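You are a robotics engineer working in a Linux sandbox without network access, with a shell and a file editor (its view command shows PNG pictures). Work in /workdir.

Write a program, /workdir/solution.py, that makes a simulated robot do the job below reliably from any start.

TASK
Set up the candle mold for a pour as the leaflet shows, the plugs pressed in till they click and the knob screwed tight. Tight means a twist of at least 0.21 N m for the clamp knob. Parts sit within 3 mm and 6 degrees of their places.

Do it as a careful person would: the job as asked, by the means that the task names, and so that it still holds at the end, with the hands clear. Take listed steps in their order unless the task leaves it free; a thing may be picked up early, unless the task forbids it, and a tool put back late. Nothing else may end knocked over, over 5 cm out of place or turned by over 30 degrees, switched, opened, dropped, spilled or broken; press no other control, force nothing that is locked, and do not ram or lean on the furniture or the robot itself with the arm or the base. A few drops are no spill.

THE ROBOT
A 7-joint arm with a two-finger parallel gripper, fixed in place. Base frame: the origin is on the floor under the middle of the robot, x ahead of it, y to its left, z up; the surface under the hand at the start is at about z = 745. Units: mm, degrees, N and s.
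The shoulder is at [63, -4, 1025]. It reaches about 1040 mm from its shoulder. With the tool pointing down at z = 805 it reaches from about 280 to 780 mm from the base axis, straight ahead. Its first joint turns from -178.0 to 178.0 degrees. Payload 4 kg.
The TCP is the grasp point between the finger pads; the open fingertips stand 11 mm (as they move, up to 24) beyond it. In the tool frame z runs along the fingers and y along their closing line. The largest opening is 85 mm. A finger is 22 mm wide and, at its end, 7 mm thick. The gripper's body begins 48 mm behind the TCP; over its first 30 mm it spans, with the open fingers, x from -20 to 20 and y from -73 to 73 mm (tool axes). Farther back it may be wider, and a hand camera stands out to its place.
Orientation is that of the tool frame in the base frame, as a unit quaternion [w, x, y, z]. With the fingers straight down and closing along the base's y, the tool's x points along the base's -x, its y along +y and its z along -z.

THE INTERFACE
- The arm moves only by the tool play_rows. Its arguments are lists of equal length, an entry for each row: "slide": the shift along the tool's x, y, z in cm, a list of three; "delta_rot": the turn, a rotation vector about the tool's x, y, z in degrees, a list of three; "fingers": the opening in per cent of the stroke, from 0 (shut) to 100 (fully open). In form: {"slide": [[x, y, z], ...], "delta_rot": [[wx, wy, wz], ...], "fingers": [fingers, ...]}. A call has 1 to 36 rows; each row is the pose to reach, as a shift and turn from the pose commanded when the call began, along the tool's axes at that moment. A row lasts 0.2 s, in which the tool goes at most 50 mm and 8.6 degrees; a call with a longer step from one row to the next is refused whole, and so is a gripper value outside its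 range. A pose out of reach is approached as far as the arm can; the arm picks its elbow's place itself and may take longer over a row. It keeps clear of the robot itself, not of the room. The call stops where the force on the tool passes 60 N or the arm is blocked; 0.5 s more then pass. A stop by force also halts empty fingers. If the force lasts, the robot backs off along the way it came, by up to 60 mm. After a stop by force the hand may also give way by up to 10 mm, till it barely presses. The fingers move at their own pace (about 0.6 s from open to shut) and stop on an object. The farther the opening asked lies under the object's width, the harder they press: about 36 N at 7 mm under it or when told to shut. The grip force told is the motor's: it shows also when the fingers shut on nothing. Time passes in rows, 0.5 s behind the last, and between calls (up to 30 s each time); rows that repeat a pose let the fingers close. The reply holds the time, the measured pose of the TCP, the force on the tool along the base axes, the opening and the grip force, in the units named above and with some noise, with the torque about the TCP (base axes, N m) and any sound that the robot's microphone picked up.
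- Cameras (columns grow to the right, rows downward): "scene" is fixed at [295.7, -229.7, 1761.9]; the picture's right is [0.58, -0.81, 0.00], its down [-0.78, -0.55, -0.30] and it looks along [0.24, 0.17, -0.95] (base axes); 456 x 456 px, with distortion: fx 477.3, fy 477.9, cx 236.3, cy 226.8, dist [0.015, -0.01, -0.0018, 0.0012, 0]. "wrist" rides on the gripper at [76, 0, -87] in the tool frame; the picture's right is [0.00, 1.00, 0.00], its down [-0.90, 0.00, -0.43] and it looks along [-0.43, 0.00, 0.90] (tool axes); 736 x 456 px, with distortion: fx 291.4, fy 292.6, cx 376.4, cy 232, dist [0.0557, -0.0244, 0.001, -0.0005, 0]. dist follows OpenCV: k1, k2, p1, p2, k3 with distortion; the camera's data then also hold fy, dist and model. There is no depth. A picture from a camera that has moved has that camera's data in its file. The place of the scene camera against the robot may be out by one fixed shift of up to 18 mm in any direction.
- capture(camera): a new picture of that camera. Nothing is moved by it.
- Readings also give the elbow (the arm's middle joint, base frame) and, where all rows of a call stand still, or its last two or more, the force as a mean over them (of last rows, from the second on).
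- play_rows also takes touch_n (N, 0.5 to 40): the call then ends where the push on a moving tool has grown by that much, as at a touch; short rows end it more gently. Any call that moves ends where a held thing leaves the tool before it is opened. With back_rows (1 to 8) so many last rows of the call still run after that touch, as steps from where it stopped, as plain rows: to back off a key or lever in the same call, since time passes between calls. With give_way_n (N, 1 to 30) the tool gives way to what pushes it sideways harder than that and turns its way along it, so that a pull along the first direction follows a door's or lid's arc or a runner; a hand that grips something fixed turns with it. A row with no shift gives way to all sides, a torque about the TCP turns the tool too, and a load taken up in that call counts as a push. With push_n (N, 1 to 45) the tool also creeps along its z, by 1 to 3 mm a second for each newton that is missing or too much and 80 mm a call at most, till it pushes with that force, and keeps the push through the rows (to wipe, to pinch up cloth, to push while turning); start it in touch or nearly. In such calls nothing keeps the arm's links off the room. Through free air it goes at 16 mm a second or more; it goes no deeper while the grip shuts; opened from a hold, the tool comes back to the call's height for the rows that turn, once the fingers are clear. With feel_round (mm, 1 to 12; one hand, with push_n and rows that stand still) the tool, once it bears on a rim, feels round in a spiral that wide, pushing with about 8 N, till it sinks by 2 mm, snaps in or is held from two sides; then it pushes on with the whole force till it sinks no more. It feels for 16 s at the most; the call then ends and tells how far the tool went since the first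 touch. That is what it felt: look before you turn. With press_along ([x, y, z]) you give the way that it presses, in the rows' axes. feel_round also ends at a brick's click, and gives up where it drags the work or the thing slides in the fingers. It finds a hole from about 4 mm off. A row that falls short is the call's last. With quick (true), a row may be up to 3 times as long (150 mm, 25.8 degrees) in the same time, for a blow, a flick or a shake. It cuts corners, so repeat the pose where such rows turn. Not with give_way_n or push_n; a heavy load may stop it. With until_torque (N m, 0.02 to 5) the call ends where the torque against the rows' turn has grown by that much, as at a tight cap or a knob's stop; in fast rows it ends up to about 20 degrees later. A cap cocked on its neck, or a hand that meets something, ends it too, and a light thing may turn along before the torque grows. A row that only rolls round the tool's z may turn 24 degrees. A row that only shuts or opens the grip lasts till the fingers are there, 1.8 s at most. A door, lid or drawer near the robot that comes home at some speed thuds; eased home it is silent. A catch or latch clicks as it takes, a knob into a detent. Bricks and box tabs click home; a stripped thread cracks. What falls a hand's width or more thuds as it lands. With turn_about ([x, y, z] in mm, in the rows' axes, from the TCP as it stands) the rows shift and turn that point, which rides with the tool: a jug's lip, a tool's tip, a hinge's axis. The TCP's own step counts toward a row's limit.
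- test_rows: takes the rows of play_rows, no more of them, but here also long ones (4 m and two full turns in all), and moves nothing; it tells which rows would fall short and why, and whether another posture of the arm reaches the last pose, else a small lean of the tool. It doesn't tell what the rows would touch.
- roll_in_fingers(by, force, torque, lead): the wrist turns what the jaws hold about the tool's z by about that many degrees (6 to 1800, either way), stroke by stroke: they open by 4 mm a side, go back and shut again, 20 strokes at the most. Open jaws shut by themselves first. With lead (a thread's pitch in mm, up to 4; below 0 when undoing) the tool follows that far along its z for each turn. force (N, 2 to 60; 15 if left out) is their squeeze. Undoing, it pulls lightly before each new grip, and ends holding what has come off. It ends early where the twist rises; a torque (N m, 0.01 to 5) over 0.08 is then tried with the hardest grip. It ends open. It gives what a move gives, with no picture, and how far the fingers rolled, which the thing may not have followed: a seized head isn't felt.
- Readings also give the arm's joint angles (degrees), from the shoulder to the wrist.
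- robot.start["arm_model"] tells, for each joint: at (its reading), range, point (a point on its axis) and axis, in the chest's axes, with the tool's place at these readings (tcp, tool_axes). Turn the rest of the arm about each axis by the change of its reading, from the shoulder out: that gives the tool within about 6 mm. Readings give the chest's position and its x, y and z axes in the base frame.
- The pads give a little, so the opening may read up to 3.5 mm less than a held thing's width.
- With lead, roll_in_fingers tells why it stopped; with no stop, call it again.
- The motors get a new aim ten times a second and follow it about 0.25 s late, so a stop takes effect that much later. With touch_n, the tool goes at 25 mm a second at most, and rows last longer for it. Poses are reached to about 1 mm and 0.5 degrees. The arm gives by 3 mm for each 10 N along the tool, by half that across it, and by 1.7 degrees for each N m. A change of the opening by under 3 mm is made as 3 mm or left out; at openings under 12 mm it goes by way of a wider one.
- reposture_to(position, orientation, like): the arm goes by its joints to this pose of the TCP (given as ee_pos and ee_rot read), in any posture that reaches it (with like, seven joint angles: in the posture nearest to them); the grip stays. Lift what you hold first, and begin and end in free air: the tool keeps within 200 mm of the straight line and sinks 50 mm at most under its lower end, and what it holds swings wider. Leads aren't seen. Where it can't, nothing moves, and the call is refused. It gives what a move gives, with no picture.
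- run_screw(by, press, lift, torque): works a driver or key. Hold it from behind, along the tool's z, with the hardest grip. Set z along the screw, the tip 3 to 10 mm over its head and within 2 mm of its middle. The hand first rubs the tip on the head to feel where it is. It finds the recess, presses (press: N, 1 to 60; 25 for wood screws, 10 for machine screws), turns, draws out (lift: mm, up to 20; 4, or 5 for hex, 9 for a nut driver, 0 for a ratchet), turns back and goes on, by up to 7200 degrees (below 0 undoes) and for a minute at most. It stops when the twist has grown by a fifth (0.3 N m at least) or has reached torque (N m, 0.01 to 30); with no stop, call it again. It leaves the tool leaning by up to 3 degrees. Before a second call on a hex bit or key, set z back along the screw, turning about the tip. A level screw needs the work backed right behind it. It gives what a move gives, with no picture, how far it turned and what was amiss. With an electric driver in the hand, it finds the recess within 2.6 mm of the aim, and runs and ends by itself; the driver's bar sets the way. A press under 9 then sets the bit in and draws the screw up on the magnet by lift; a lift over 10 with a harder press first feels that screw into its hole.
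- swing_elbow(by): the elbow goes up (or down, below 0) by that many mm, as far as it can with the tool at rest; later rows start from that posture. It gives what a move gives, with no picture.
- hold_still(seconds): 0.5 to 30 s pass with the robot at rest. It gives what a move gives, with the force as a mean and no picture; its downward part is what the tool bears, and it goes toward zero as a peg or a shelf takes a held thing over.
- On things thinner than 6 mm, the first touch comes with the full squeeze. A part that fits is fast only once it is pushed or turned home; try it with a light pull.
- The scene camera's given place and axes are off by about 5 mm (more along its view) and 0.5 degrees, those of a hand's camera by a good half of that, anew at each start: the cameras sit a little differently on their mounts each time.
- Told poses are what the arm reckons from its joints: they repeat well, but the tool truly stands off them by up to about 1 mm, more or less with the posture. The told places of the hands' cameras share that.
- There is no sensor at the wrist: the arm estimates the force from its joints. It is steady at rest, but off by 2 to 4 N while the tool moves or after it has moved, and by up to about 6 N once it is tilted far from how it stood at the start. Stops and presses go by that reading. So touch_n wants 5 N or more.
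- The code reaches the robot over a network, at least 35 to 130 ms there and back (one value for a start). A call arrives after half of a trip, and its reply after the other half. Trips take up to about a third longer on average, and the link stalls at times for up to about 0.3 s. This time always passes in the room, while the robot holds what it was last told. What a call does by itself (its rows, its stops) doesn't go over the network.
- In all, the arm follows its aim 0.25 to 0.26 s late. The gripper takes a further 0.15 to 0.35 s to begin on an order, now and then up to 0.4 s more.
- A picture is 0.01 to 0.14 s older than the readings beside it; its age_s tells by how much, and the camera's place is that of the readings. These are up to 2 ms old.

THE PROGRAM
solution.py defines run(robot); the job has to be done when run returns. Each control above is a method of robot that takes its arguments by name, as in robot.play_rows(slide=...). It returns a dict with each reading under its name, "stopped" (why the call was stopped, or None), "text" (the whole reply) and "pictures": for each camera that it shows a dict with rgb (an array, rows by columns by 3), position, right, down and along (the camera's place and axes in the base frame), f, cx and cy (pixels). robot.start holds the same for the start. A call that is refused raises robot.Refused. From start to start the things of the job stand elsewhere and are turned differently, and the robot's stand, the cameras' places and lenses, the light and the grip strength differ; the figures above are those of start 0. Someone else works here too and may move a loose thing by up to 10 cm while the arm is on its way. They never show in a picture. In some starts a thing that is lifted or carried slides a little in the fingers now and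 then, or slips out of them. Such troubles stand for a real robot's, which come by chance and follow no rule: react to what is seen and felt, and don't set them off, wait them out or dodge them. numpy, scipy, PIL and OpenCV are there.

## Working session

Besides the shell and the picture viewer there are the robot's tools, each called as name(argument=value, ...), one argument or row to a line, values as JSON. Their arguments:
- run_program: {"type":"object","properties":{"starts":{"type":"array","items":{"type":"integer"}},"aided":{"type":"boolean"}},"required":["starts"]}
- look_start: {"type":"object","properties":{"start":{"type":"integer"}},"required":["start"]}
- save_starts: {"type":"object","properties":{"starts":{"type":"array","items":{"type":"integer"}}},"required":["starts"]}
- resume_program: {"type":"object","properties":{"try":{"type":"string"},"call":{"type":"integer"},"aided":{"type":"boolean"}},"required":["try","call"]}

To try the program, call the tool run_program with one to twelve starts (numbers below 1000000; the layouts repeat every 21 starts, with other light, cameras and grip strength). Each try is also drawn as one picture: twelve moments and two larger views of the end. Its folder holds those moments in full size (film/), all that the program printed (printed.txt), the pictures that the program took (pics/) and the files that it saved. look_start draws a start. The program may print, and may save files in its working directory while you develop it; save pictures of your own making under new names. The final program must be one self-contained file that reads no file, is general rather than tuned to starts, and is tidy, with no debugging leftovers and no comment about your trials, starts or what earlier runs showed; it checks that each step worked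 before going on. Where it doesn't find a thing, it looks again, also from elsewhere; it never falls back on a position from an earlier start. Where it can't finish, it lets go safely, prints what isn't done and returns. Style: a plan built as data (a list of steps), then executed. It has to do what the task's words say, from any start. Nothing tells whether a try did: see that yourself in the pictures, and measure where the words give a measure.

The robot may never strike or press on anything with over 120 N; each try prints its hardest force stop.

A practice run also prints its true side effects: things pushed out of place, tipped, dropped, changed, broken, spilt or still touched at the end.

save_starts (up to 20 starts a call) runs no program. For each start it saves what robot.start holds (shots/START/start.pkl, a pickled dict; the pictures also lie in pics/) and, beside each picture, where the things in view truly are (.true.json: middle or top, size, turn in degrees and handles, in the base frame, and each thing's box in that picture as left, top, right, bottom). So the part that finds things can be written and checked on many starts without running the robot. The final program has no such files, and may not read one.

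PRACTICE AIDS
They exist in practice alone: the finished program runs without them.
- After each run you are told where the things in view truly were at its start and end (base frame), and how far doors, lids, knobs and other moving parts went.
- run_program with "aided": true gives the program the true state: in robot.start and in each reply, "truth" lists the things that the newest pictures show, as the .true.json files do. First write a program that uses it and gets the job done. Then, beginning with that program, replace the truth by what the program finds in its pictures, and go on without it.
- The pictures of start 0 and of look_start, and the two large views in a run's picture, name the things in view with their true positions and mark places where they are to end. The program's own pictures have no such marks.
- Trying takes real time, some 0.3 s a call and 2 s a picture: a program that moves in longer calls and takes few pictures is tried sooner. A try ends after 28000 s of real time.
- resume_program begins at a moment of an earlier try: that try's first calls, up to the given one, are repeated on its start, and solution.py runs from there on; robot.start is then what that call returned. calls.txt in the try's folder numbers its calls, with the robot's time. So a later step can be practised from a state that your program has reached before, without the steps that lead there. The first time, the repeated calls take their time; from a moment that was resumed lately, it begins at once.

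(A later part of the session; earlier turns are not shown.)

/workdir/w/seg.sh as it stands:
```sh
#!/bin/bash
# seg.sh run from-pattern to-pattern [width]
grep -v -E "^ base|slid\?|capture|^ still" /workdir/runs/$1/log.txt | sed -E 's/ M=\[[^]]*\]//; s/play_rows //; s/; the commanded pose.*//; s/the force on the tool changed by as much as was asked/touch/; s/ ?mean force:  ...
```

```bash
cd /workdir && cat src/60_arm.py src/70_plan.py
```

```text
# ---------------------------------------------------------------- the arm

FULL_OPENING = 85.0
ROWS_PER_CALL = 36
FELL_SHORT = "the arm fell short of its goal"


def tool_axes(heading, pointing=-UP):
    """Axes of the tool with its camera on the side of heading and its fingers along pointing."""
    return swing(-UP, pointing) @ turn(UP, heading) @ np.diag([1.0, -1.0, -1.0])


def leaning(towards, lean):
    """The direction that points down, but by lean degrees towards a compass angle."""
    return compass(towards) * np.sin(np.radians(lean)) - UP * np.cos(np.radians(lean))


class Arm:
    """Moves the tool to poses in the base frame and keeps the newest readings."""

    def __init__(self, robot):
        self.robot = robot
        model, chest = robot.start["arm_model"], np.array(robot.start["chest position"], float)
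        joints = model["point"] + chest
        self.chain = list(zip(joints, model["axis"], model["at"]))
        self.chain_end = Pose(model["tcp"] + chest, Rotation.from_matrix(np.transpose(model["tool_axes"])).as_matrix())
        self.shoulder = np.r_[joints[0, :2], joints[1, 2]]
        self.upper_arm, self.forearm = norm(joints[3] - joints[1]), norm(joints[5] - joints[3])
        self.hand = norm(np.subtract(model["tcp"], model["point"][5]))
        self.mount = CAMERA
        self.camera_offsets = []
        self.opening = FULL_OPENING
        self.sounds = []
        self.read(robot.start)
        self.aim = self.pose

    def read(self, reply):
        w, x, y, z = reply["ee_rot"]
        self.reply = reply
        self.pose = Pose(reply["ee_pos"], Rotation.from_quat([x, y, z, w]).as_matrix())
        self.joints = np.array(reply["joint angles"], float)
        self.width = float(reply["gripper_width"])
        self.force = np.array(reply["wrist_force"], float)
        self.sounds += [line for line in reply.get("text", "").splitlines() if line.startswith("heard")]
        return reply

    # -- reach

    def wrist_frame(self, position, pointing):
        """With the elbow up: the first six joint angles, and the tool's x for a last joint at zero."""
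        to_wrist = position - self.hand * pointing - self.shoulder
        far, a, b = norm(to_wrist), self.upper_arm, self.forearm
        bend = np.degrees(np.arccos(np.clip((far ** 2 - a * a - b * b) / (2 * a * b), -1, 1)))
        lift = np.degrees(np.arccos(np.clip((far ** 2 + a * a - b * b) / (2 * a * far), -1, 1)))
        azimuth, slope = bearing(to_wrist), angle_between(to_wrist, UP) - lift
        forearm = leaning(azimuth, 180 - slope - bend)
        side = compass(azimuth + 90)
        twist = np.degrees(np.arctan2(pointing @ side, pointing @ np.cross(side, forearm)))
        angles = [azimuth, slope, 0.0, bend, -twist, angle_between(forearm, pointing)]
        return angles, unit(forearm - (forearm @ pointing) * pointing)

    def posture(self, pose):
        angles, x = self.wrist_frame(pose.p, pose.axis)
        return angles + [float(np.degrees(np.arctan2(pose.R[:, 1] @ x, pose.R[:, 0] @ x)))]

    def tool_at(self, angles):
        moved = Pose(np.zeros(3))
        for (point, axis, at), angle in zip(self.chain, angles):
            R = turn(axis, angle - at)
            moved = moved * Pose(point - R @ point, R)
        return moved * self.chain_end

    def reaches(self, pose):
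        _, _, _, elbow, twist, wrist, roll = self.posture(pose)
        return 21 < elbow < 138 and abs(twist) < 125 and 14 < wrist < 110 and abs(roll) < 152

    def is_twisted(self):
        """Whether the wrist has turned over into a posture in which its joints soon run out of range."""
        twist, wrist, roll = self.joints[4:]
        return wrist < -8 or abs(twist) > 125 or abs(roll) > 170

    def is_awkward(self, pose):
        """Whether the wrist would be near to straight or to the end of its range."""
        twist, wrist = self.posture(pose)[4:6]
        return abs(twist) > 60 or not 30 < wrist < 100

    def azimuth(self, point):
        return bearing(point - self.shoulder)

    # -- paths

    def line(self, start, goal, step):
        """Poses on the straight way, at most step mm apart."""
        spin = turn_vector(start.R.T @ goal.R)
        count = int(max(np.ceil(norm(goal.p - start.p) / step), np.ceil(norm(spin) / min(step / 4 + 1, 8.2)), 1))
        return [Pose(start.p + (goal.p - start.p) * s, start.R @ from_turn_vector(spin * s))
                for s in np.arange(1, count + 1) / count]

    def sweep(self, start, goal, step):
        """Like line, but eased, keeping the wrist bent and the last joint within its range."""
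        bends, rolls = np.transpose([self.posture(start)[5:], self.posture(goal)[5:]])
        tipping = turn_vector(swing(start.axis, goal.axis))
        fine = []
        for s in np.linspace(0, 1, 41):
            position, z = start.p + (goal.p - start.p) * s, from_turn_vector(tipping * s) @ start.axis
            least = min(45.0, bends[0] + 60 * s, bends[1] + 60 * (1 - s)) - 1
            for _ in range(60):
                angles, x = self.wrist_frame(position, z)
                if angles[5] < least:
                    z = unit(z + 0.02 * leaning(angles[0], -40))
                else:
                    break
            x = turn(z, -(rolls[0] + (rolls[1] - rolls[0]) * s)) @ self.wrist_frame(position, z)[1]
            fine.append(Pose(position, np.c_[x, np.cross(z, x), z]))
        effort = np.cumsum([0] + [max(norm(b.p - a.p) / step, norm(turn_vector(a.R.T @ b.R)) / 8.0, 1e-6)
                                  for a, b in zip(fine, fine[1:])])
        count = int(np.ceil(effort[-1])) + 1
        pace = np.cumsum([0.5] + [1.0] * (count - 2) + [0.5]) if count > 1 else np.ones(1)
        poses = []
        for place in np.interp(pace / pace[-1] * effort[-1], effort, np.arange(41)):
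            a, b = fine[min(int(place), 39)], fine[min(int(place), 39) + 1]
            s = place - min(int(place), 39)
            poses.append(Pose(a.p + (b.p - a.p) * s, a.R @ from_turn_vector(turn_vector(a.R.T @ b.R) * s)))
        return poses

    # -- moves

    def play(self, poses, **options):
        """Runs through the poses. Gives why the arm stopped early, or None."""
        for first in range(0, len(poses), ROWS_PER_CALL):
            rows = [self.aim.inverse() * pose for pose in poses[first:first + ROWS_PER_CALL]]
            reply = self.read(self.robot.play_rows(
                slide=[(row.p / 10).tolist() for row in rows],
                delta_rot=[turn_vector(row.R).tolist() for row in rows],
                fingers=[100 * self.opening / FULL_OPENING] * len(rows), **options))
            last = poses[first + len(rows) - 1]
            self.aim = Pose(last.p, Rotation.from_matrix(last.R).as_matrix())
            sprung = self.pose.p - self.give()
            short = norm(sprung - last.p) - 0.1 * norm(self.force)
            askew = norm(turn_vector(last.R.T @ self.pose.R))
            if reply["stopped"] or "push_n" in options or short > 2.5:
                self.aim = Pose(sprung, self.aim.R)
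            if askew > 1.5:
                self.aim = Pose(self.aim.p, self.pose.R)
            if reply["stopped"]:
                return reply["stopped"]
            if "push_n" not in options and (short > 5 or askew > 6):
                return FELL_SHORT
        return None

    def follow(self, poses, careful):
        """Like play, but backs off if blocked, and raises a sunken elbow: if careful, after every few rows."""
        count, limit = (8, 14) if careful else (ROWS_PER_CALL, 30)
        for first in range(0, len(poses), count):
            if abs(self.joints[2]) > limit:
                self.raise_elbow()
            if stop := self.play(poses[first:first + count]):
                if "blocked" in stop:
                    here = np.argmin([norm(backed(pose, self.hand).p - backed(self.pose, self.hand).p) for pose in poses])
                    self.move(poses[max(here - 2, 0)], 15.0)
                return stop
        return None

    def give(self):
        """How far the force on the tool holds it off the commanded place."""
        if norm(self.force) < 6:
            return np.zeros(3)
        return self.pose.R @ (vec(0.15, 0.15, 0.3) * (self.force @ self.pose.R))

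    def move(self, goal, step=25.0, **options):
        return self.play(self.line(self.aim, goal, step), **options)

    def settle(self, goal, tolerance=0.55):
        """Takes out what the arm misses of a pose in free air."""
        for _ in range(3):
            shift, rotation = goal.p - self.pose.p, goal.R @ self.pose.R.T
            if norm(self.force) > 9 or (norm(shift * vec(1, 1, 0.5)) < tolerance and norm(turn_vector(rotation)) < 0.7):
                break
            self.move(Pose(self.aim.p + 0.7 * shift, rotation @ self.aim.R), 12.0)

    def grip(self, opening):
        self.opening = float(np.clip(opening, 0, FULL_OPENING))
        return self.play([self.aim] * 2)

    def reposture(self, goal):
        """Goes by the joints to a pose in free air, in the usual posture. Gives whether it could."""
        x, y, z, w = Rotation.from_matrix(goal.R).as_quat()
        try:
            self.read(self.robot.reposture_to(position=goal.p.tolist(), orientation=[w, x, y, z],
                                              like=[float(angle) for angle in self.posture(goal)]))
        except self.robot.Refused:
            return False
        self.aim = self.pose
        return True

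    def bend_to(self, angles):
        """Leads the tool along the way that it goes when the joints turn evenly to these angles."""
        for _ in range(4):
            change = angles - self.joints
            if abs(change[3:]).max() < 18:
                break
            way = [self.aim] + [self.tool_at(self.joints + change * s)
                                for s in np.linspace(0, 1, int(abs(change).max() / 5) + 2)[1:]]
            stop = self.play([pose for a, b in zip(way, way[1:]) for pose in self.line(a, b, 45.0)])
            if stop and stop != FELL_SHORT:
                return stop
            self.raise_elbow()
        return None

    def raise_elbow(self):
        self.read(self.robot.swing_elbow(by=150))

    def roll(self, **how):
        """Turns what the fingers hold. Gives by how many degrees, and why it stopped."""
        reply = self.read(self.robot.roll_in_fingers(**how))
        self.aim, self.opening = self.pose, self.width
        return abs(float(reply["fingers rolled"])), reply["stopped"] or ""

    def heard(self, sound):
        return any(sound in line for line in self.sounds)

    def look(self):
        picture = self.robot.capture(camera="wrist")["pictures"]["wrist"]
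        axes = Rotation.from_matrix(np.c_[picture["right"], picture["down"], picture["along"]]).as_matrix()
        tool = Pose(picture["position"], axes) * CAMERA.inverse()
        self.camera_offsets.append(self.pose.p - tool.p)
        return View(picture, tool.shifted(np.median(self.camera_offsets, 0)), self.width, self.mount)


# ---------------------------------------------------------------- choosing how to take and put a part

LEAST_GAP = 3.0
TRAVEL_GAP = 16.0
CRUISING_HEIGHT = 95.0    # of the empty hand above the table, over any part that may stand there
SLIDE = 22.0              # by which a long part may sink in the fingers and still be held
UPRIGHT_PITCH = 52        # up to this pitch in the hand, a part can be stood on the table
PITCHES = (0, 5, 10, 15, 20, 25, 30, 37, 45, 52, 60, 75, 90, 105, 122, 128, 135, 142)


def holding(kind, pitch):
    """The pose of a part in the tool frame, with the tool leaning by pitch about its closing line."""
    tip, side = fingertip_reach(2 * kind.grip_radius), np.sign(pitch)
    R = turn(vec(0, 1, 0), pitch) @ np.diag([1.0, -1.0, -1.0])
    axis = R[:, 2]
    if kind is PIN and abs(pitch) >= 45:
        corner = vec(-11 * side, 0, tip)
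        return Pose(corner + 1.4 * side * R[:, 0] - axis * (kind.grip_floor + 12), R)
    if kind.two_ended:
        height = max(kind.grip_floor + 14 - abs(pitch) / 4, kind.height / 2)
        return Pose(vec(0, 0, tip - 14 + min(abs(pitch) / 9, 5)) - axis * height, R)
    if UPRIGHT_PITCH < abs(pitch) < 120:
        return Pose(vec(0, 0, tip - 8) - axis * kind.height / 2, R)
    on_axis, low_corner = vec(np.clip(pitch / 4, -5, 5), 0, tip - 3), vec(8 * side, 0, tip - 3)
    if abs(pitch) > 120:
        on_axis, low_corner = on_axis * vec(-1, 1, 1), low_corner * vec(-1, 1, 1)
    height = kind.grip_floor + 3 if abs(pitch) <= UPRIGHT_PITCH else kind.height - 5.5
    return Pose(on_axis + axis * (axis @ (low_corner - on_axis) - height), R)


def pitch_of(hold):
    return angle_between(hold.axis, -UP)


def open_width(kind, hold, tight=False):
    """The opening at which the fingers pass on both sides of a part."""
    radius = kind.grip_radius if pitch_of(hold) < UPRIGHT_PITCH + 4 or kind is CROSS else kind.radius
    return max(2 * radius + (6 if tight else 13), 12.5)


def parking_tilts(kind, hold):
    """The tilts at which a held part may be set down, the best first.

    A tube or pin that cannot be stood is laid down. Other parts are set down as nearly upright
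    as the hand can lean, and tip the rest of the way by themselves.
    """
    if kind.two_ended:
        return [90] if kind is PIN else [0, 90]
    return np.arange(max(pitch_of(hold) - 68, 0), pitch_of(hold) + 1, 4)


@dataclass
class Grasp:
    tool: Pose
    hold: Pose            # the part in the tool frame
    pitch: float
    cost: float
    tight: bool           # whether the fingers open barely wider than the part, and may graze other things


class Planner:
    """Chooses poses and routes that the arm reaches and that keep the hand off all things."""

    def __init__(self, arm, room):
        self.arm, self.room = arm, room
        self.unlucky = []         # poses of the tool that have led to trouble

    def reaches(self, pose):
        return self.arm.reaches(pose) and (not self.room or self.room.is_off_walls(pose))

    def price(self, kind, hold, tool, cloud, rise, tight=False):
        """What a tight or awkward pose of the hand round a part costs; infinite if it will not do."""
        poses, wide = [tool, backed(tool, kind.hover), tool.raised(rise)], open_width(kind, hold, tight)
        if not all(map(self.reaches, poses)):
            return np.inf
        if min(self.room.headroom(tool, opening) for opening in (wide, 2 * kind.grip_radius)) < -0.5:
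            return np.inf
        gap = min(self.room.clearance(pose, wide, cloud) for pose in poses + [backed(tool, kind.hover / 2)])
        if gap < (0.7 if tight else LEAST_GAP):
            return np.inf
        twist, wrist, roll = self.arm.posture(tool)[4:]
        strain = 0.04 * abs(twist) + 0.3 * max(0.0, 40 - wrist, wrist - 90) + 0.02 * abs(roll)
        mishaps = sum(norm(tool.p - other.p) < 15 and norm(turn_vector(other.R.T @ tool.R)) < 18 for other in self.unlucky)
        return 2 * max(0.0, 8 - gap) + max(0.0, 15 - gap) + strain + 12 * mishaps

    def putting(self, kind, hold, target, rise, without=()):
        """The best pose of the tool that has a held part at its target, and its price."""
        if pitch_of(hold) > kind.most_pitch + 4:
            return None, np.inf
        cloud = self.room.cloud(target.p, without)
        tools = [spun(target, spin) * hold.inverse() for spin in np.arange(0, 360, kind.period or 7.5)]
        return min(((tool, self.price(kind, hold, tool, cloud, rise)) for tool in tools), key=lambda pair: pair[1])

    def grasps(self, part):
        kind = part.kind
        frames = [part.pose, flipped(kind, part.pose)] if kind.two_ended else [part.pose]
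        most = 90 if kind.two_ended else UPRIGHT_PITCH if kind is CROSS else 180
        holds = [(sign * pitch, shift, (holding(kind, sign * pitch) * Pose(UP * shift)).inverse())
                 for pitch in PITCHES if pitch <= most for sign in (1, -1)
                 for shift in ((0, 12, -12, 24, -24) if kind.two_ended and pitch >= 75 else (0,))]
        for frame, spin in itertools.product(frames, np.arange(0, 360, 10.0)):
            turned = spun(frame, spin + bearing(frame.R[2]) * (part.pose.tilt > 1))
            for pitch, shift, hold in holds:
                tool = turned * hold
                if tool.axis[2] < -0.5:
                    cost = 0.5 * abs(pitch) + 0.1 * angle_between(tool.axis, -UP) + 20 * abs(tool.R[2, 1]) + 0.3 * abs(shift)
                    yield from (Grasp(tool, tool.inverse() * frame, pitch, cost + 30 * tight, tight) for tight in (False, True))

    def grasp(self, part, target=None, rise=0.0, like=None, without=()):
        """The best grasp of a part, on its way to a target if it has one, or None.

        With like, one near that pose; with without, as if those parts were not there.
        """
        kind, best, prices = part.kind, None, {}
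        cloud = self.room.cloud(part.middle, [part, *without])
        options = list(self.grasps(part))
        for grasp in options if like else ():
            grasp.cost += 0.15 * norm(turn_vector(like.R.T @ grasp.tool.R))
        for grasp in sorted(options, key=lambda grasp: grasp.cost):
            if best and grasp.cost > best.cost:
                break
            grasp.cost += self.price(kind, grasp.hold, grasp.tool, cloud, 25.0, grasp.tight)
            if target and grasp.cost < (best.cost if best else np.inf):
                if kind.period or grasp.pitch not in prices:
                    prices[grasp.pitch] = self.putting(kind, grasp.hold, target, rise, [part])[1]
                grasp.cost += min(prices[grasp.pitch], 35.0 if abs(grasp.pitch) <= UPRIGHT_PITCH else 70.0)
            if grasp.cost < (best.cost if best else np.inf):
                best = grasp
        return best

    def blockers(self, part):
        """The loose parts that have to go before the hand can take this one."""
        others = [other for other in self.room.loose if other is not part and other.kind is not PIN]
        others.sort(key=lambda other: norm(other.middle - part.middle))
        for count in (1, 2):
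            for group in itertools.combinations(others[:4], count):
                if self.grasp(part, without=group):
                    return list(group)
        return []

    def is_handy(self, part, cloud):
        """Whether a lying tube or pin can be taken so that it need not be laid down again."""
        return any(abs(grasp.pitch) <= UPRIGHT_PITCH and not grasp.tight
                   and self.price(part.kind, grasp.hold, grasp.tool, cloud, 25.0) < 15 for grasp in self.grasps(part))

    def free_spots(self, size, away):
        """Level places with room for a thing of this radius, at least away from the hand; the handiest first."""
        room, cloud, rim, spots = self.room, self.room.cloud(), circle(size + 10, 0, 16), []
        for spot in room.base.p + cuboid(np.arange(-260, 141, 20), np.arange(-400, 401, 20), (0,)):
            levels = room.level(spot + rim)
            free = np.linalg.norm(cloud[:, :2] - spot[:2], axis=1).min() - size
            way = norm((spot - self.arm.pose.p)[:2])
            if (levels.min() == levels.max() <= MAT_Z and free > 25 and way >= away and spot[0] > 380
                    and 340 < norm((spot - self.arm.shoulder)[:2]) < 650):
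                cost = way + 0.5 * norm(spot - room.base.p) + 6 * max(0, 60 - free)
                spots.append((cost, np.r_[spot[:2], levels[0]]))
        return [spot for _, spot in sorted(spots, key=lambda pair: pair[0])[:25]]

    def parking(self, load, away=0.0):
        """A pose of the tool that sets a held part down where it is easy to take again, or None."""
        kind, hold, cloud = load.kind, load.pose, self.room.cloud()
        for tilt in parking_tilts(kind, hold):
            upward = turn(np.cross(hold.axis, -UP), tilt) @ hold.axis
            if angle_between(upward, -UP) > 69:
                continue
            laid = kind.two_ended and tilt
            for spot in self.free_spots(kind.height / 2 if laid else kind.radius, away):
                tools = []
                for spin in range(0, 360, 15):
                    tool = Pose(spot, turn(UP, spin) @ swing(upward, UP))
                    tools.append(tool.shifted(spot - np.r_[kind.middle(tool * hold)[:2], lowest(kind, tool * hold)]))
                prices = [self.price(kind, hold, tool, cloud, 25.0) + 0.03 * norm(turn_vector(self.arm.pose.R.T @ tool.R))
                          for tool in tools]
                for i in np.argsort(prices)[:6]:
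                    if prices[i] < 18 and (not laid or self.is_handy(Part(kind, tools[i] * hold), cloud)):
                        return tools[i]
        return None

    def lifted(self, pose, rise):
        """The pose raised, and drawn in toward the shoulder as far as the reach needs."""
        if rise < 1:
            return pose
        inward = -compass(self.arm.azimuth(pose.p))
        options = (pose.shifted(UP * rise + inward * distance) for distance in range(0, 100, 5))
        return next((option for option in options if self.arm.reaches(option)), pose.raised(rise))

    def is_clear(self, tool, cloud, load=None, headroom=TRAVEL_GAP):
        room, opening = self.room, self.arm.opening
        if room.clearance(tool, opening, cloud) < TRAVEL_GAP or room.headroom(tool, opening) < headroom:
            return False
        if not load:
            return True
        sunk = (tool * load.pose).raised(-SLIDE * load.kind.two_ended)
        return (room.gap_round(load.kind, tool * load.pose, cloud) >= TRAVEL_GAP - 5
                and room.gap_round(load.kind, sunk, cloud) >= LEAST_GAP)

    def passing_height(self, tool, cloud, load, cruising):
        headroom = CRUISING_HEIGHT if cruising else TRAVEL_GAP
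        rises = (rise for rise in range(0, 250, 10) if self.is_clear(self.lifted(tool, rise), cloud, load, headroom))
        return tool.p[2] + next(rises, 250)

    def route(self, goal, load=None):
        """Rows to a pose that pass no higher than the things on the way make necessary."""
        arm, cloud = self.arm, self.room.cloud()
        across = [arm.aim] + arm.sweep(arm.aim, goal, 30.0)
        far = [min(norm((tool.p - end.p)[:2]) for end in (arm.aim, goal)) > 60 for tool in across]
        heights = np.array([self.passing_height(tool, cloud, load, away and not load) for tool, away in zip(across, far)])
        raised = heights > np.array([tool.p[2] for tool in across])
        apart = abs(np.arange(len(across))[:, None] - np.arange(len(across)))
        slopes = np.where(raised, heights - 25 * np.maximum(apart - 1, 0), -np.inf).max(1)
        heights = ndimage.grey_closing(np.maximum(heights, slopes), size=5, mode="nearest")
        corners = [self.lifted(tool, z - tool.p[2]) for tool, z in zip(across, heights)]
        rows = arm.line(arm.aim, corners[0], 25.0) if corners[0] is not arm.aim else []
        for a, b in zip(corners, corners[1:]):
            rows += arm.line(a, b, 42.0)
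        return rows + arm.line(corners[-1], goal, 20.0) + [goal] * (corners[-1] is not across[-1])

    def side_view(self, tool):
        """A pose near the given one that has the camera look at the same place from another side."""
        cloud = self.room.cloud(tool.p)
        rolls = sorted((-70, 70, -50, 50), key=lambda roll: (-abs(roll), abs(self.arm.posture(spun(tool, roll))[6])))
        options = (backed(spun(tool, roll), back) for back in (0, 25, 50, 75, 100) for roll in rolls)
        return next((pose for pose in options if self.reaches(pose) and self.is_clear(pose, cloud)
                     and all(map(self.room.is_off_walls, self.arm.line(pose, tool, 60.0)))), self.lifted(tool, 80))

    def viewpoint(self, spot, distance):
        """A pose in which the camera looks down at a spot, the tool leaning out as far as it must."""
        azimuth = self.arm.azimuth(spot)
        sight = vec(-np.sin(np.radians(20)), 0, np.cos(np.radians(20)))
        for lean in range(12, 60, 2):
            R = tool_axes(azimuth, leaning(azimuth, lean))
            tool = Pose(spot - R @ (distance * sight + CAMERA.p), R)
            if self.reaches(tool) and (not self.room or self.is_clear(tool, self.room.cloud(tool.p))):
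                return tool
        return None
```

```bash
cd /workdir && sed -n 1,290p src/80_job.py
```

```text
# ---------------------------------------------------------------- the plan

@dataclass(eq=False)
class Step:
    kind: Kind
    spot: np.ndarray      # where it goes, in the frame of the mold base
    seat: float           # the height of its underside above the plate when it is home
    entry: float          # how far above that it first meets what it goes into or onto
    rest: float           # how far above that it comes to rest by itself
    finish: str = ""      # the method of Job that brings it home from there
    spin: float = 0.0

    def __str__(self):
        return f"step {PLAN.index(self) + 1} ({self.kind.name})"

    @property
    def clear(self):
        """How far above its seat it is free of everything."""
        over_pin = self.kind.family == "tube"
        return (PIN_SEAT + PIN.height - self.seat if over_pin else self.entry) + (SLIDE + 6 if self.kind.two_ended else 14)


PLAN = ([Step(PLUGS[size], spot, 0.0, 5.0, 1.2, "press_till_click") for size, spot in SOCKETS]
        + [Step(PIN, spot, PIN_SEAT, 13.5, 0.0) for _, spot in SOCKETS]
        + [Step(TUBES[size], spot, 6.0, 14.0, 0.0) for size, spot in SOCKETS]
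        + [Step(RINGS[size], spot, 70.2, 23.3, 0.0, spin=45) for size, spot in SOCKETS]
        + [Step(CROSS, vec(0, 0, 0), 86.1, 30.0, 0.0),
           Step(KNOB, vec(0, 0, 0), 101.8, 14.0, 7.5, "screw_tight")])

TRIES_PER_STEP = 20
FREE_AIR = 1050.0         # the height at which the hand may swing about
PLUG_PUSH = 45.0
THREAD_PITCH = 1.25
KNOB_TORQUE = 0.32

# Spots to look at, from the mold base: the first round, and a wider one for what that one missed.
ROUNDS = ([(-110, y) for y in (-360, -120, 120, 360)] + [(130, y) for y in (360, 120, -120, -360)],
          [(170, y) for y in (-440, -240, 0, 240, 440)] + [(-170, y) for y in (440, 240, 0, -240, -440)])
SOCKET_VIEWS = ((-135, 0), (-85, 22), (-30, -12), (30, 22), (85, -12), (135, 8))      # heading, lean
TABLE_SPOTS = [vec(600, y, MAT_Z) for y in (150, 350, -50, -250, 500)]                # to look for the base


# ---------------------------------------------------------------- carrying it out

class Trouble(Exception):
    """Something did not go as planned."""


def centred(kind, hold):
    """A part's pose in the tool frame after the fingers have drawn it into their middle plane."""
    flat = vec(1, 0, 1)
    R = swing(hold.axis, hold.axis * flat) @ hold.R
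    return Pose(kind.middle(hold) * flat - R[:, 2] * kind.height / 2, R)


class Job:
    def __init__(self, robot):
        self.mishaps = (Trouble, robot.Refused, ValueError)
        self.arm = Arm(robot)
        self.planner = Planner(self.arm, None)
        self.room = None
        self.base = None          # the mold base as last seen
        self.base_moved = False
        self.attempt = None       # the pose of the tool that is being tried for taking a part
        self.load = None          # the part in the hand, posed in the tool frame
        self.done = {}            # the part that each finished step has put in place

    # -- moving

    def holds(self):
        return bool(self.load) and self.arm.width > max(2 * self.load.kind.grip_radius - 7, 2.0)

    def expect(self, stop=None):
        if self.load and not self.holds():
            raise Trouble(f"the {self.load.kind.name} is not in the fingers")
        if stop and stop != FELL_SHORT:
            raise Trouble(stop)

    def travel(self, goal):
        arm = self.arm
        if arm.is_twisted() and norm(goal.p - arm.aim.p) > 100:
            self.unwind()
        for attempt in range(3):
            rows = self.planner.route(goal, self.load) if self.room else arm.sweep(arm.aim, goal, 40.0)
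            stop = arm.follow(rows, careful=attempt > 0 or any(map(arm.is_awkward, rows)))
            self.expect(stop)
            if not stop:
                return
            if attempt or arm.is_twisted():
                self.unwind()
        raise Trouble(FELL_SHORT)

    def unwind(self):
        """Rises above everything, and there brings the arm back into its usual posture."""
        arm = self.arm
        log('UNWIND') #DEV
        for _ in range(4):
            stop = arm.move(self.planner.lifted(arm.aim, FREE_AIR - arm.aim.p[2]), 35.0)
            self.expect(stop)
            if not stop:
                break
            self.expect(arm.move(spun(arm.aim, np.copysign(20, arm.joints[6]))))
        azimuth, (twist, wrist, roll) = arm.azimuth(self.base.p if self.base else TABLE_SPOTS[0]), arm.joints[4:]
        bent = np.copysign(35, wrist)
        for wrist_joints in ((twist, bent, roll / 2), (0, bent, 0), (0, 75, 0)):
            self.expect(arm.bend_to(vec(azimuth, 5, 0, 100, *wrist_joints)))

    def let_go(self):
        load, self.load = self.load, None
        self.arm.grip(open_width(load.kind, load.pose))
        self.expect(self.arm.move(backed(self.arm.aim, load.kind.hover), 18.0))

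    # -- looking

    def views_from(self, poses):
        views = []
        for pose in filter(None, poses):
            self.travel(pose)
            views.append(self.arm.look())
        return views

    def views_of(self, spots, distance):
        self.arm.opening = FULL_OPENING
        return self.views_from(self.planner.viewpoint(np.r_[spot[:2], MAT_Z], distance) for spot in spots)

    def chart(self, centre=None, half=None):
        """A chart of the table round a place, or of all of it."""
        base = self.room.base.p
        low, high = vec(TABLE_FRONT, base[1] - 560), vec(base[0] + 340, base[1] + 560)
        if centre is not None:
            centre = np.clip(centre[:2], low, high)
            low, high = np.maximum(low, centre - half), np.minimum(high, centre + half)
        return Chart(low, high, self.room)

    def survey(self):
        """Finds the mold base, sets the camera right by it, and finds all that stands round it."""
        arm, table = self.arm, Chart((TABLE_FRONT, -600), (950, 800))
        first = self.planner.viewpoint(TABLE_SPOTS[0], 380)
        if self.room or not arm.reposture(first):
            self.travel(first)
        self.room = self.planner.room = None
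        for spot in TABLE_SPOTS:
            base = find_base(table, self.views_of([spot], 380))
            if not base:
                continue
            headings = [arm.azimuth(base.p) + heading for heading, _ in SOCKET_VIEWS]
            axes = [tool_axes(heading, leaning(heading, lean)) for heading, (_, lean) in zip(headings, SOCKET_VIEWS)]
            views = self.views_from(Pose(base.p - R[:, 2] * 185, R) for R in axes)
            self.travel(backed(arm.aim, 50))
            views += self.views_of([base.p[:2] + offset for offset in ROUNDS[0]], 380)
            mount, base, miss = calibrate(base, views)
            m = CAMERA.inverse() * mount; log('mount', m.p, turn_vector(m.R), 'base', base.p, base.yaw, miss) #DEV
            if miss < 0.45 and shows_base(views[0], base, []) and shows_base(views[5], base, []):
                break
        else:
            raise Trouble("the mold base was not found")
        if self.base and abs(wrap(base.yaw - self.base.yaw)) > 90:
            base = spun(base, 180)
        arm.mount, self.base, self.base_moved = mount, base, False
        self.room = self.planner.room = Room(base, find_mat(table, views), find_leaflet(views), find_walls(views, base))
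        log('walls', self.room.walls - base.p[1]) #DEV
        for step, part in self.done.items():
            part.pose = self.target(step)
            self.room.seated.append(part)
        self.rescan(self.chart(), views)
        if not self.room.is_complete():
            self.rescan(self.chart(), views + self.views_of([base.p[:2] + offset for offset in ROUNDS[1]], 340))

    def rescan(self, chart, views):
        """Brings what is known of the parts on a chart up to date."""
        room, doubtful = self.room, []
        for step, part in list(self.done.items()):
            if not step.finish and self.is_on_top(step) and room.in_sight(part, views) > 2:
                seen = refined(part.kind, [part.pose], views)
                log(' still', step, seen.middle - part.middle, round(seen.pose.tilt, 1), round(seen.score, 2)) #DEV
                if seen.score < 0.25 or seen.score > seen.kind.likely and differ(seen.kind, seen.pose, part.pose, 6.0, 9.0):
                    log('UNSEATED', step.kind.name, step.spot) #DEV
                    room.seated.remove(self.done.pop(step))
                    doubtful.append(seen)
        for part in list(room.loose):
            if chart.contains(part.middle) and room.in_sight(part, views) > 1:
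                seen = refined(part.kind, [part.pose], views)
                room.loose.remove(part)
                (room.loose if seen.score > seen.kind.sure else doubtful).append(seen)
        room.add(find_parts(chart, views, room, doubtful))
        log('rescan', len(room.loose), len(room.seated), '; '.join(f'{p.kind.name} {p.middle.round()} t{p.pose.tilt:.0f} {p.score:.2f}' for p in room.loose)) #DEV

    def inspect(self, place):
        """Looks at a place from four sides."""
        middle = vec(np.clip(place[0], 420, self.base.p[0] + 110), place[1])
        spots = [middle + offset for offset in ((-60, -80), (-60, 80), (60, 80), (60, -80))]
        self.rescan(self.chart(place, 240), self.views_of(spots, 310))

    def search(self, near=None):
        """Looks for the parts that are not accounted for: near a place first, then everywhere."""
        base = self.base.p
        if near is not None:
            self.inspect(near)
        for offsets in ROUNDS:
            if near is None or not self.room.is_complete():
                self.rescan(self.chart(), self.views_of([base[:2] + offset for offset in offsets], 340))
                near = base

    def review(self, views, without=None):
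        """Checks that the loose parts in sight still lie where they did. Gives whether they all do."""
        for part in self.room.loose:
            near = [view for view in views if norm(view.pose.p - part.middle) < 290 and self.room.in_sight(part, [view])]
            if near and part is not without:
                pose = fit(part.kind, part.pose, near, SIDEWAYS, (3, 2))
                if max(agreement(part.kind, pose, [view]) for view in near) < 0.3:
                    log('GONE', part.kind.name, part.middle, [round(agreement(part.kind, pose, [view]), 2) for view in near]) #DEV
                    self.room.refute(part)
                    self.search(part.middle)
                    return False
        return True

    def target(self, step):
        base = self.room.base
        return spun(Pose(base.to_world(step.spot + UP * step.seat), base.R), step.spin)

    def is_on_top(self, step):
        later = PLAN[PLAN.index(step) + 1:]
        return not any(other in self.done and (norm(other.spot - step.spot) < 1 or other.kind is CROSS) for other in later)

    def sits(self, step, views):
        """Whether the views show the step's part in its place."""
        kind, target = step.kind, self.target(step)
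        if len(views) > 1:
            pose = refined(kind, [target], views).pose
        else:
            pose = fit(kind, target, views, SIDEWAYS, (4, 3, 2, 1.5))
        score = agreement(kind, pose, views)
        log(' sits', kind.name, len(views), kind.middle(pose) - kind.middle(target), round(pose.tilt, 1), round(score, 2)) #DEV
        return score > (0.3 if len(views) > 1 else 0.5) and not differ(kind, pose, target, 5.0 if kind is PIN else 2.7, 5.5)

    # -- taking

    def seen_closely(self, part, views):
        """The part as two close views show it, or None if it is not in both."""
        kind = part.kind
        seen = refined(kind, [part.pose], views)
        if not kind.two_ended:
            options = [seen, refined(kind, [flipped(kind, seen.pose)], views)]
            if seen.score < kind.sure:
                options.append(refined(kind, [posed(kind, part.middle, *way) for way in itertools.chain(*attitudes(kind))], views))
            log(' ways', [(round(o.pose.tilt), round(o.score, 2), round(self.room.unrest(o), 2)) for o in options]) #DEV
            seen = max(options, key=lambda option: option.score - self.room.unrest(option))
        log(' seen', seen.middle, 'moved', seen.middle - part.middle, 'tilt', round(seen.pose.tilt, 1), [round(agreement(kind, seen.pose, [v]), 2) for v in views]) #DEV
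        if seen.score < kind.likely + 0.04 or min(agreement(kind, seen.pose, [view]) for view in views) < kind.likely - 0.05:
            return None
        if kind.family == "ring":
            seen.pose = with_spokes_on_axes(seen, views)
        return seen

    def grasp_for(self, step, part, like=None):
        return self.planner.grasp(part, self.target(step) if part.kind is step.kind else None, step.clear, like)

    def choose(self, step):
        """The part to take next and its grasp, or None: one for this step, or else one that is in its way."""
        room = self.room

        def cost(option):
            part, grasp = option
            on_mold = room.level(part.middle) > MAT_Z
            return grasp.cost + 60 * max(0, part.kind.sure - part.score) + 40 * room.refutals(part) - 200 * on_mold

        def graspable(parts):
            return [(part, grasp) for part in parts if (grasp := self.grasp_for(step, part))]

        wanted = [part for part in room.loose if part.kind is step.kind]
        options = graspable(wanted)
        if not options and room.mistaken is step.kind:
            options = graspable(other for part in wanted for other in self.planner.blockers(part))
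        return min(options, key=cost, default=None)

    def approach(self, step):
        """Brings the hand over the part to take next and looks at it closely. Gives the part and its grasp."""
        arm, room = self.arm, self.room
        for _ in range(5):
            if not (choice := self.choose(step)):
                break
            part, grasp = choice
            log('take', part.kind.name, part.middle, 'pitch', grasp.pitch, 'tight' * grasp.tight, 'cost', round(grasp.cost, 1)) #DEV
            arm.opening, self.attempt = open_width(part.kind, grasp.hold, grasp.tight), grasp.tool
            hover = backed(grasp.tool, part.kind.hover)
            views = self.views_from([self.planner.side_view(hover), hover])
            seen = self.seen_closely(part, views)
            if not seen:
```

```bash
cd /workdir && sed -n 290,540p src/80_job.py; cat w/b.sh w/dev.py; w/seg.sh 017_start15 "STEP step 17" "STEP step 18"
```

```text
            if not seen:
                room.refute(part)
                self.search(part.middle)
                continue
            shifted = differ(part.kind, seen.pose, part.pose, 8.0, 12.0)
            part.pose, part.score = seen.pose, seen.score
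            if self.review(views, without=part) and not shifted:
                if grasp := self.grasp_for(step, part, like=grasp.tool):
                    arm.opening, self.attempt = open_width(part.kind, grasp.hold, grasp.tight), grasp.tool
                    return part, grasp
        room.mistaken, self.attempt = step.kind, None
        self.search()
        raise Trouble(f"no {step.kind.name} was found that the hand can take")

    def take(self, part, grasp):
        """Takes and lifts a part. At a lying pin the fingertips first feel for the floor."""
        arm, kind, tool = self.arm, part.kind, grasp.tool
        hover, thin = backed(tool, kind.hover), kind is PIN and part.pose.tilt > 60
        if norm(hover.p - arm.aim.p) > 8 or norm(turn_vector(hover.R.T @ arm.aim.R)) > 12:
            self.travel(hover)
        self.expect(arm.move(backed(tool, kind.hover - 16), 12.0))
        arm.move(tool.raised(2.0 * thin), 5.0, touch_n=10)
        if norm(arm.pose.p - tool.p) > 4 + 2 * thin:
            raise Trouble(f"something is in the way of the fingers at the {kind.name}")
        if thin and arm.move(tool.raised(-6), 1.5, touch_n=6):
            arm.move(arm.aim.raised(-2), 1.0)
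            tool = tool.raised(arm.pose.p[2] - tool.p[2] + 0.5)
        arm.grip(2 * kind.grip_radius - 9)
        self.load = Part(kind, centred(kind, arm.pose.inverse() * tool * grasp.hold))
        log(' hold off', self.load.pose.p - grasp.hold.p, 'width', arm.width) #DEV
        self.room.loose.remove(part)
        self.expect()
        self.expect(arm.move(arm.aim.raised(25), 9.0))
        self.attempt = None

    # -- putting

    def park(self, away=0.0):
        """Sets the part in the hand down, to be taken anew."""
        arm, load = self.arm, self.load
        for _ in range(3):
            tool = self.planner.parking(load, away)
            if not tool:
                raise Trouble(f"there is no room to set the {load.kind.name} down")
            log('park', load.kind.name, tool.p) #DEV
            self.travel(tool.raised(SLIDE + 4))
            if self.hold_is_kept(arm.look()):
                break
        arm.move(arm.aim.raised(-SLIDE - 14), 4.0, touch_n=6)
        self.expect()
        part = Part(load.kind, arm.pose * load.pose)
        self.room.loose.append(part)
        self.let_go()
        if part.pose.tilt > 8 and not part.kind.two_ended:
            self.search(part.middle)

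    def hold_is_kept(self, view):
        """Whether the part lies in the hand as thought. If it does not, corrects what is thought."""
        load = self.load
        if load.kind is PIN:
            return True
        seen, score = hold_in(view, load)
        if score < 0.3 or not differ(load.kind, seen, load.pose, 1.6, 3.0):
            return True
        load.pose = seen
        return False

    def line_up(self, step):
        """Brings the held part over its place. Gives the tool's pose for its seat, or None if there is none."""
        room, load = self.room, self.load
        for _ in range(4):
            put, price = self.planner.putting(step.kind, load.pose, self.target(step), step.clear)
            if price == np.inf:
                return None
            self.travel(put.raised(step.clear))
            view = self.arm.look()
            if not self.hold_is_kept(view):
                continue
            if not shows_base(view, room.base, room.seated + [Part(load.kind, view.tool * load.pose)]):
                self.base_moved = True
                raise Trouble("the mold base is not where it was")
            return put
        return None

    def lower(self, step, put, feeling):
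        """Lowers the held part onto its place. Gives whether it went down as far as it should."""
        arm, above = self.arm, put.raised(step.entry + 4)

        def height():
            self.expect()
            return arm.pose.p[2] - put.p[2] - step.rest

        if not arm.move(above, 5.0, touch_n=12):
            arm.settle(above)
            arm.move(arm.aim.raised(step.rest - step.entry - 12), 2.5, touch_n=8)
        log(' touched at', arm.pose.p - put.p) #DEV
        if feeling and 1.5 < height() < step.entry + 3:
            arm.play([arm.aim] * 10, push_n=10, feel_round=5, press_along=(-UP @ arm.aim.R).tolist())
            log(' felt to', arm.pose.p - put.p) #DEV
        return height() < (8.0 if step.kind is PIN else 2.5)

    def gauge_pin(self, step, put):
        """Finds how far the pin has slid in the fingers, by touching the plug's top with it beside the hole."""
        arm, beside = self.arm, put.shifted(8 * put.R[:, 1])
        self.expect(arm.move(beside.raised(step.clear), 10.0))
        touched = arm.move(beside.raised(step.entry - 6), 3.0, touch_n=8)
        slid = arm.pose.p[2] - put.p[2] - step.entry
        log(' pin slid', slid) #DEV
        if touched and abs(slid) > 2:
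            self.load.pose = self.load.pose.shifted(-slid * UP @ put.R)
        self.expect(arm.move(arm.aim.raised(12), 6.0))

    def press_till_click(self, step):
        arm = self.arm
        arm.play([arm.aim] * 12, push_n=PLUG_PUSH)
        for _ in range(4):
            if arm.heard("snap") or arm.force[2] > PLUG_PUSH + 9:
                break
            arm.play([arm.aim.raised(-1.2)] * 3)
        for _ in range(3):
            if arm.force[2] > 10:
                arm.move(Pose(arm.pose.p, arm.aim.R), 5.0)
        return arm.heard("snap")

    def screw_tight(self, step):
        """Turns the knob down till it is tight. If it binds early or does not take, undoes it again."""
        arm, turned, stop = self.arm, 0.0, ""
        needed = 360 * step.rest / THREAD_PITCH
        while not stop and turned < 2 * needed:
            rolled, stop = arm.roll(by=1800, force=15, torque=KNOB_TORQUE, lead=THREAD_PITCH)
            turned += max(rolled, 90.0)
        log(' turned', turned, stop) #DEV
        if "torque" in stop and turned > 0.6 * needed:
            return True
        for _ in range(6):
            arm.roll(by=-1800, force=25, lead=-THREAD_PITCH)
            if arm.width < 2 * KNOB.grip_radius + 2:
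                break
        arm.grip(2 * KNOB.grip_radius - 9)
        self.load.pose = Pose(self.load.pose.p * vec(0, 0, 1), self.load.pose.R)
        return False

    def place(self, step):
        """Puts the held part in its place. Sets it down if it was only in the way, or is held the wrong way."""
        arm = self.arm
        if self.load.kind is not step.kind:
            return self.park(away=180.0)
        arm.sounds.clear()
        for attempt in range(4):
            put = self.line_up(step)
            if not put:
                return self.park()
            if self.lower(step, put, feeling=attempt > 0) or arm.heard("snap"):
                if not step.finish or getattr(self, step.finish)(step):
                    break
            self.expect(arm.move(put.raised(step.clear), 10.0))
            if step.kind is PIN and attempt == 0:
                self.gauge_pin(step, put)
        else:
            return self.park()
        self.done[step] = part = Part(step.kind, self.target(step))
        self.room.seated.append(part)
        self.room.mistaken = None
        self.let_go()
        views = [arm.look()]
        if not self.sits(step, views) or step.kind is KNOB: #DEV
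            views += self.views_from([self.planner.side_view(arm.aim)])
            if not self.sits(step, views) and not step.finish:
                self.room.seated.remove(self.done.pop(step))
                self.room.loose.append(part)
                raise Trouble(f"the {step.kind.name} is not seen in its place")
        self.review(views)

    def empty_hand(self):
        """Sets down what the hand holds, without letting it fall, and backs off."""
        arm = self.arm
        if not self.load:
            arm.move(backed(arm.aim, 25), 9.0)
            return
        try:
            self.expect()
            self.expect(arm.move(arm.aim.raised(25), 9.0))
            self.park()
        except Trouble:
            if self.holds():
                arm.move(arm.aim.raised(-250), 5.0, touch_n=8)
            if self.load:
                self.let_go()

    def recover(self):
        """Gets the hand empty and free, and finds out where things are now."""
        where = self.arm.pose.p
        if self.attempt:
            self.planner.unlucky.append(self.attempt)
            self.attempt = None
        if self.base_moved and self.room:
            self.room.floors.append((self.base.raised(POST_HEIGHT), vec(190, 190)))
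        self.empty_hand()
        if self.room and not self.base_moved:
            self.search(where)

    def carry_out(self, plan):
        """Works through the steps in their order, and mends what goes wrong on the way."""
        tries, troubled = dict.fromkeys(plan, 0), False
        while pending := [step for step in plan if step not in self.done]:
            step = pending[0]
            tries[step] += 1
            if tries[step] > TRIES_PER_STEP:
                return
            log('STEP', step, 'calls', self.arm.robot.n, 'time', self.arm.reply['time']) #DEV
            try:
                if troubled:
                    self.recover()
                    troubled = False
                elif self.base_moved or not self.room:
                    self.survey()
                else:
                    self.take(*self.approach(step))
                    self.place(step)
                    layer = [other for other in plan if other.kind.family == step.kind.family]
                    if not step.finish and all(other in self.done for other in layer):
                        self.inspect(self.base.p)
            except self.mishaps as trouble:
                print(f"{step}: {trouble}")
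                log('TROUBLE', trouble if isinstance(trouble, Trouble) else _tb.format_exc()) #DEV
                troubled = True

    def withdraw(self):
        """Leaves the hand empty and well above the work."""
        try:
            self.empty_hand()
            if self.room:
                self.arm.opening = FULL_OPENING
                self.travel(self.planner.viewpoint(self.base.p, 330))
                self.arm.look() #DEV
        except self.mishaps as trouble:
            print(f"Withdrawing: {trouble}")


def run(robot):
    job = Job(robot)
    job.carry_out(PLAN)
    job.withdraw()
    undone = [str(step) for step in PLAN if step not in job.done]
    print(f"Not done: {', '.join(undone)}." if undone else "The mold is set up.")
#!/bin/bash
cd /workdir; cat src/*.py "$@" w/dev.py > solution.py


# ================= development recorder (not part of the final program)
import pickle as _pk, time as _tm, traceback as _tb, builtins as _bi
_LOG = open('log.txt', 'w'); _VIEWS = []; _VF = open('views.pkl', 'wb')
def log(*a): _bi.print(*a, file=_LOG, flush=True)
np.set_printoptions(suppress=True, precision=2, linewidth=200)
class _Rec:
    def __init__(s, r): s._r = r; s.start = r.start; s.Refused = r.Refused; s.n = 0
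    def __getattr__(s, name):
        f = getattr(s._r, name)
        def g(**kw):
            r = f(**kw); s.n += 1
            opt = {k: v for k, v in kw.items() if k not in ('slide', 'delta_rot', 'fingers', 'position', 'orientation', 'like', 'camera')}
            if 'ee_pos' in r:
                std = ('time', 'ee_', 'wrist_force', 'moment', 'grip', 'joint', 'elbow', 'chest')
                extra = [l[:230] for l in r['text'].split('\n') if not l.startswith(std)]
                log(f"  #{s.n} {name} {len(kw.get('slide', []))} {opt or ''} t={r['time']} p={r['ee_pos']} F={r['wrist_force']} M={r['moment']} w={r['gripper_width']} g={r['grip_force']} J={[round(j) for j in r['joint angles']]}", ' | '.join(extra))
            else: log(f"  #{s.n} {name} view {len(_VIEWS)}" if name == 'capture' else f"  #{s.n} {name} {r['text'][:200]}")
            if name == 'capture': s.pic = r
            return r
        return g
_look = Arm.look
def _rec_look(self):
    v = _look(self); pic = self.robot.pic
    _VIEWS.append(0); _pk.dump(dict(pic=pic['pictures']['wrist'], tool=(v.tool.p, v.tool.R), opening=v.opening, mount=(self.mount.p, self.mount.R), truth=pic.get('truth'), call=self.robot.n), _VF); _VF.flush(); return v
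Arm.look = _rec_look
_run = run
def run(robot):
    t0 = _tm.process_time()
    try: _run(_Rec(robot))
    except Exception: log(_tb.format_exc()); raise
    finally:
        import resource; log('cpu', round(_tm.process_time() - t0), 'rss', resource.getrusage(0).ru_maxrss // 1024)
STEP step 17 (cross) calls 530 time 917.7
take cross [ 491.36 -293.75 761.82] pitch 0 cost 4.6
 #531 16 p=[491.4,-294.1,826.8] F=[-0.2,0.4,1.1] w=37.2 J=[-44,43,-16,88,14,51,36] 
 #533 11 p=[491.3,-293.9,827.0] F=[0.5,-0.6,0.3] w=37.2 J=[-32,42,3,89,-3,50,-20] 
 ways [(0,0.79,0.1),(179,0.61,0.05)]
 seen [ 491.87 -293.74 762.45] moved [0.51 0.01 0.63] tilt 0.0 [0.83,0.75]
 #535 2 p=[491.1,-293.9,810.8] F=[-0.6,-0.8,0.6] w=37.2 J=[-32,43,3,89,-3,48,-20] 
 #536 6 {'touch_n': 10} p=[491.8,-294.4,784.8] F=[0.1,-1.0,0.3] w=37.2 J=[-33,46,3,90,-3,44,-20] 
 #537 2 p=[492.0,-294.2,784.8] F=[1.2,-1.0,-0.1] w=23.2 J=[-33,46,3,90,-3,44,-20]
 hold off [-0.53 0. 1.03] width 23.2
 #538 3 p=[491.1,-293.8,810.0] F=[0.9,0.0,-0.5] w=23.2 J=[-32,43,3,89,-3,47,-20] 
 #539 17 p=[579.6,40.3,926.0] F=[1.1,-0.7,-2.2] w=23.2 J=[-10,37,-24,81,16,66,28] 
 in hand [-0.17 -0. 0. ] 0.0 0.76 0.76
 #541 2 {'touch_n': 12} p=[579.9,40.3,916.5] F=[-1.4,-1.8,-0.4] w=23.2 J=[-10,38,-24,81,16,64,28] 
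 #542 17 {'touch_n': 8} p=[580.3,40.4,882.8] F=[-0.2,0.4,-0.3] w=23.2 J=[-9,40,-23,84,17,59,27] stopped in row 17: touch
 touched at [ 0.46 -0.05 0.22]
 #543 2 p=[580.3,40.4,882.8] F=[-0.3,0.5,-0.4] w=36.4 J=[-9,40,-23,84,17,59,27]
 #544 3 p=[579.0,40.2,925.6] F=[0.6,-0.6,0.3] w=36.4 J=[-10,37,-24,81,16,65,29] 
 sits cross 1 [ 0.14 -0.21 0. ] 0.0 0.71
 #546 10 p=[505.0,-38.8,960.7] F=[1.4,0.6,1.3] w=85.2 J=[-15,17,-13,105,6,47,-5] 
 #548 8 p=[505.8,117.2,959.8] F=[0.6,0.2,1.9] w=85.2 J=[0,19,-19,103,9,48,-9] 
 #550 6 p=[625.8,117.8,960.0] F=[3.4,0.6,-0.1] w=85.2 J=[1,33,-18,80,13,56,-10] 
 #552 8 p=[625.3,-38.8,960.6] F=[2.0,0.3,0.6] w=85.2 J=[-12,31,-13,82,9,55,-7] 
rescan 1 17
```

```bash
cd /workdir && ls; ls -d */ | head -50; d=$(ls -d */017_start15 2>/dev/null || ls -d 017_start15); echo $d; ls $d | head -20; cat w/lib.py w/p3.py w/p5.py
```

```text
pics
runs
shots
solution.py
src
src_012
start0
w
pics/
runs/
shots/
src/
src_012/
start0/
w/
runs/017_start15
calls.txt
film
film.png
log.txt
pics
printed.txt
solution.py
views.pkl
import glob, pickle, json, sys, time
def log(*a): pass
for _f in sorted(glob.glob('/workdir/src/*.py')): exec(compile(open(_f).read(),_f,'exec'))
np.set_printoptions(suppress=True,precision=2,linewidth=200)
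def told_tool(pic):
    return Pose(pic['position'],Rotation.from_matrix(np.c_[pic['right'],pic['down'],pic['along']]).as_matrix())*CAMERA.inverse()
def load(run,mount=None):
    S=pickle.load(open(f'/workdir/runs/{run}/shots.pkl','rb')); Vs=[]
    for s in S:
        if 'wrist' not in s['pictures']: continue
        pic=s['pictures']['wrist']; v=View(pic,told_tool(pic),s['read']['gripper_width'],mount or CAMERA); v.name=s.get('name'); Vs.append(v)
    return Vs
def draw(view,items,centre=None,half=70,zoom=3,gain=1.3):
    c=np.round(view.project(items[0][0].middle(items[0][1]) if centre is None else centre)).astype(int)
    M=np.array([[zoom,0,-(c[0]-half)*zoom],[0,zoom,-(c[1]-half)*zoom]],float)
    im=cv2.warpAffine(np.clip(view.rgb[:,:,::-1]*gain,0,255).astype(np.uint8),M,(int(2*half*zoom),)*2,flags=cv2.INTER_CUBIC)
    for kind,pose in items:
        f=match_edges(kind,pose,view,2.0)
        if not f: continue
        for p,o,w in zip(view.project(f[0]),f[2],f[3]):
            q=M@np.r_[p,1]; cv2.circle(im,(int(round(q[0])),int(round(q[1]))),1,(0,255,0) if w*np.exp(-.5*(o/.8)**2)>.5 else (255,0,255),-1)
    return im
def sheet(L,n,name='w/m.png'):
    L=list(L)
    while len(L)%n: L.append(L[0]*0)
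    cv2.imwrite('/workdir/'+name,np.vstack([np.hstack(L[k:k+n]) for k in range(0,len(L),n)]))
def views(run,mount='last'):
    f=open(f'/workdir/runs/{run}/views.pkl','rb'); D=[]; out=[]
    try:
        while 1:
            d=pickle.load(f); D+=d if isinstance(d,list) else [d]
    except EOFError: pass
    for d in D:
        v=View(d['pic'],Pose(*d['tool']),d['opening'],Pose(*D[-1]['mount']) if mount=='last' else mount); v.truth=d['truth']; v.call=d['call']; out.append(v)
    return out
def truth(i):
    T={}
    for c in('scene','wrist'):
        for t in json.load(open(f'/workdir/shots/{i%21}/pics/000_{c}.true.json'))['things']: T[(t['name'],tuple(t['centre']))]=t
    return list(T.values())
def recal(run):
    V=views(run)[:12 if run<'008' else 15]
    base=find_base(Chart((480,-20),(700,400)),V[6:8] if run<'008' else V[1:3]); m,base,e=calibrate(base,V); return views(run,m),base,m,e
exec(open('/workdir/w/lib.py').read())
import re
for run in sys.argv[1:]:
    V=views(run); txt=open(f'/workdir/runs/{run}/log.txt').read().split('\n'); out=[]
    l=[t for t in txt if t.startswith('mount')][-1]; m=re.search(r'base \[([^]]*)\] (\S+)',l); base=Pose(np.array(m[1].split(),float),turn(UP,float(m[2])))
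    for i,l in enumerate(txt):
        if l.startswith('STEP'): step=PLAN[int(l.split()[2])-1]
        if re.match(r' sits \w+ ring 1',l):
            v=V[[int(t.split('view ')[1]) for t in txt[:i] if 'capture view' in t][-1]]
            T=spun(Pose(base.to_world(step.spot+UP*step.seat),base.R),step.spin); p=fit(step.kind,T,[v],SIDEWAYS,(4,3,2,1.5))
            out.append(round(wrap(with_spokes_on_axes(Part(step.kind,p),[v]).yaw-T.yaw,90),1))
    print(run,out,flush=True)
exec(open('/workdir/w/lib.py').read())
import re
run,n=sys.argv[1],int(sys.argv[2]); V=views(run); txt=open(f'/workdir/runs/{run}/log.txt').read().split('\n'); L=[]
l=[t for t in txt if t.startswith('mount')][-1]; m=re.search(r'base \[([^]]*)\] (\S+)',l); base=Pose(np.array(m[1].split(),float),turn(UP,float(m[2])))
i=[i for i,l in enumerate(txt) if re.match(r' sits \w+ ring 1',l)][n]; step=PLAN[12+n]
k=[int(t.split('view ')[1]) for t in txt[:i] if 'capture view' in t][-1]; T=spun(Pose(base.to_world(step.spot+UP*step.seat),base.R),step.spin)
for q in range(k,len(V)):
    v=V[q]; c=T.p+UP*16
    if not v.sees(c): continue
    g=np.stack(np.meshgrid(np.linspace(30,-30,150),np.linspace(30,-30,150),indexing='ij'),-1); P=np.dstack([g,np.zeros((150,150))])+c
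    im=np.clip(v.sample('rgb',v.project(P))[...,::-1]*1.3,0,255).astype(np.uint8).copy(); cv2.line(im,(75,0),(75,25),(0,255,0)); cv2.line(im,(0,75),(25,75),(0,255,0)); cv2.putText(im,str(v.call),(2,145),0,0.5,(0,255,255)); L.append(im)
sheet(L,12); print([(l.split('(')[1].split(')')[0],l.split()[-3]) for l in txt[i:] if l.startswith('STEP')])
```

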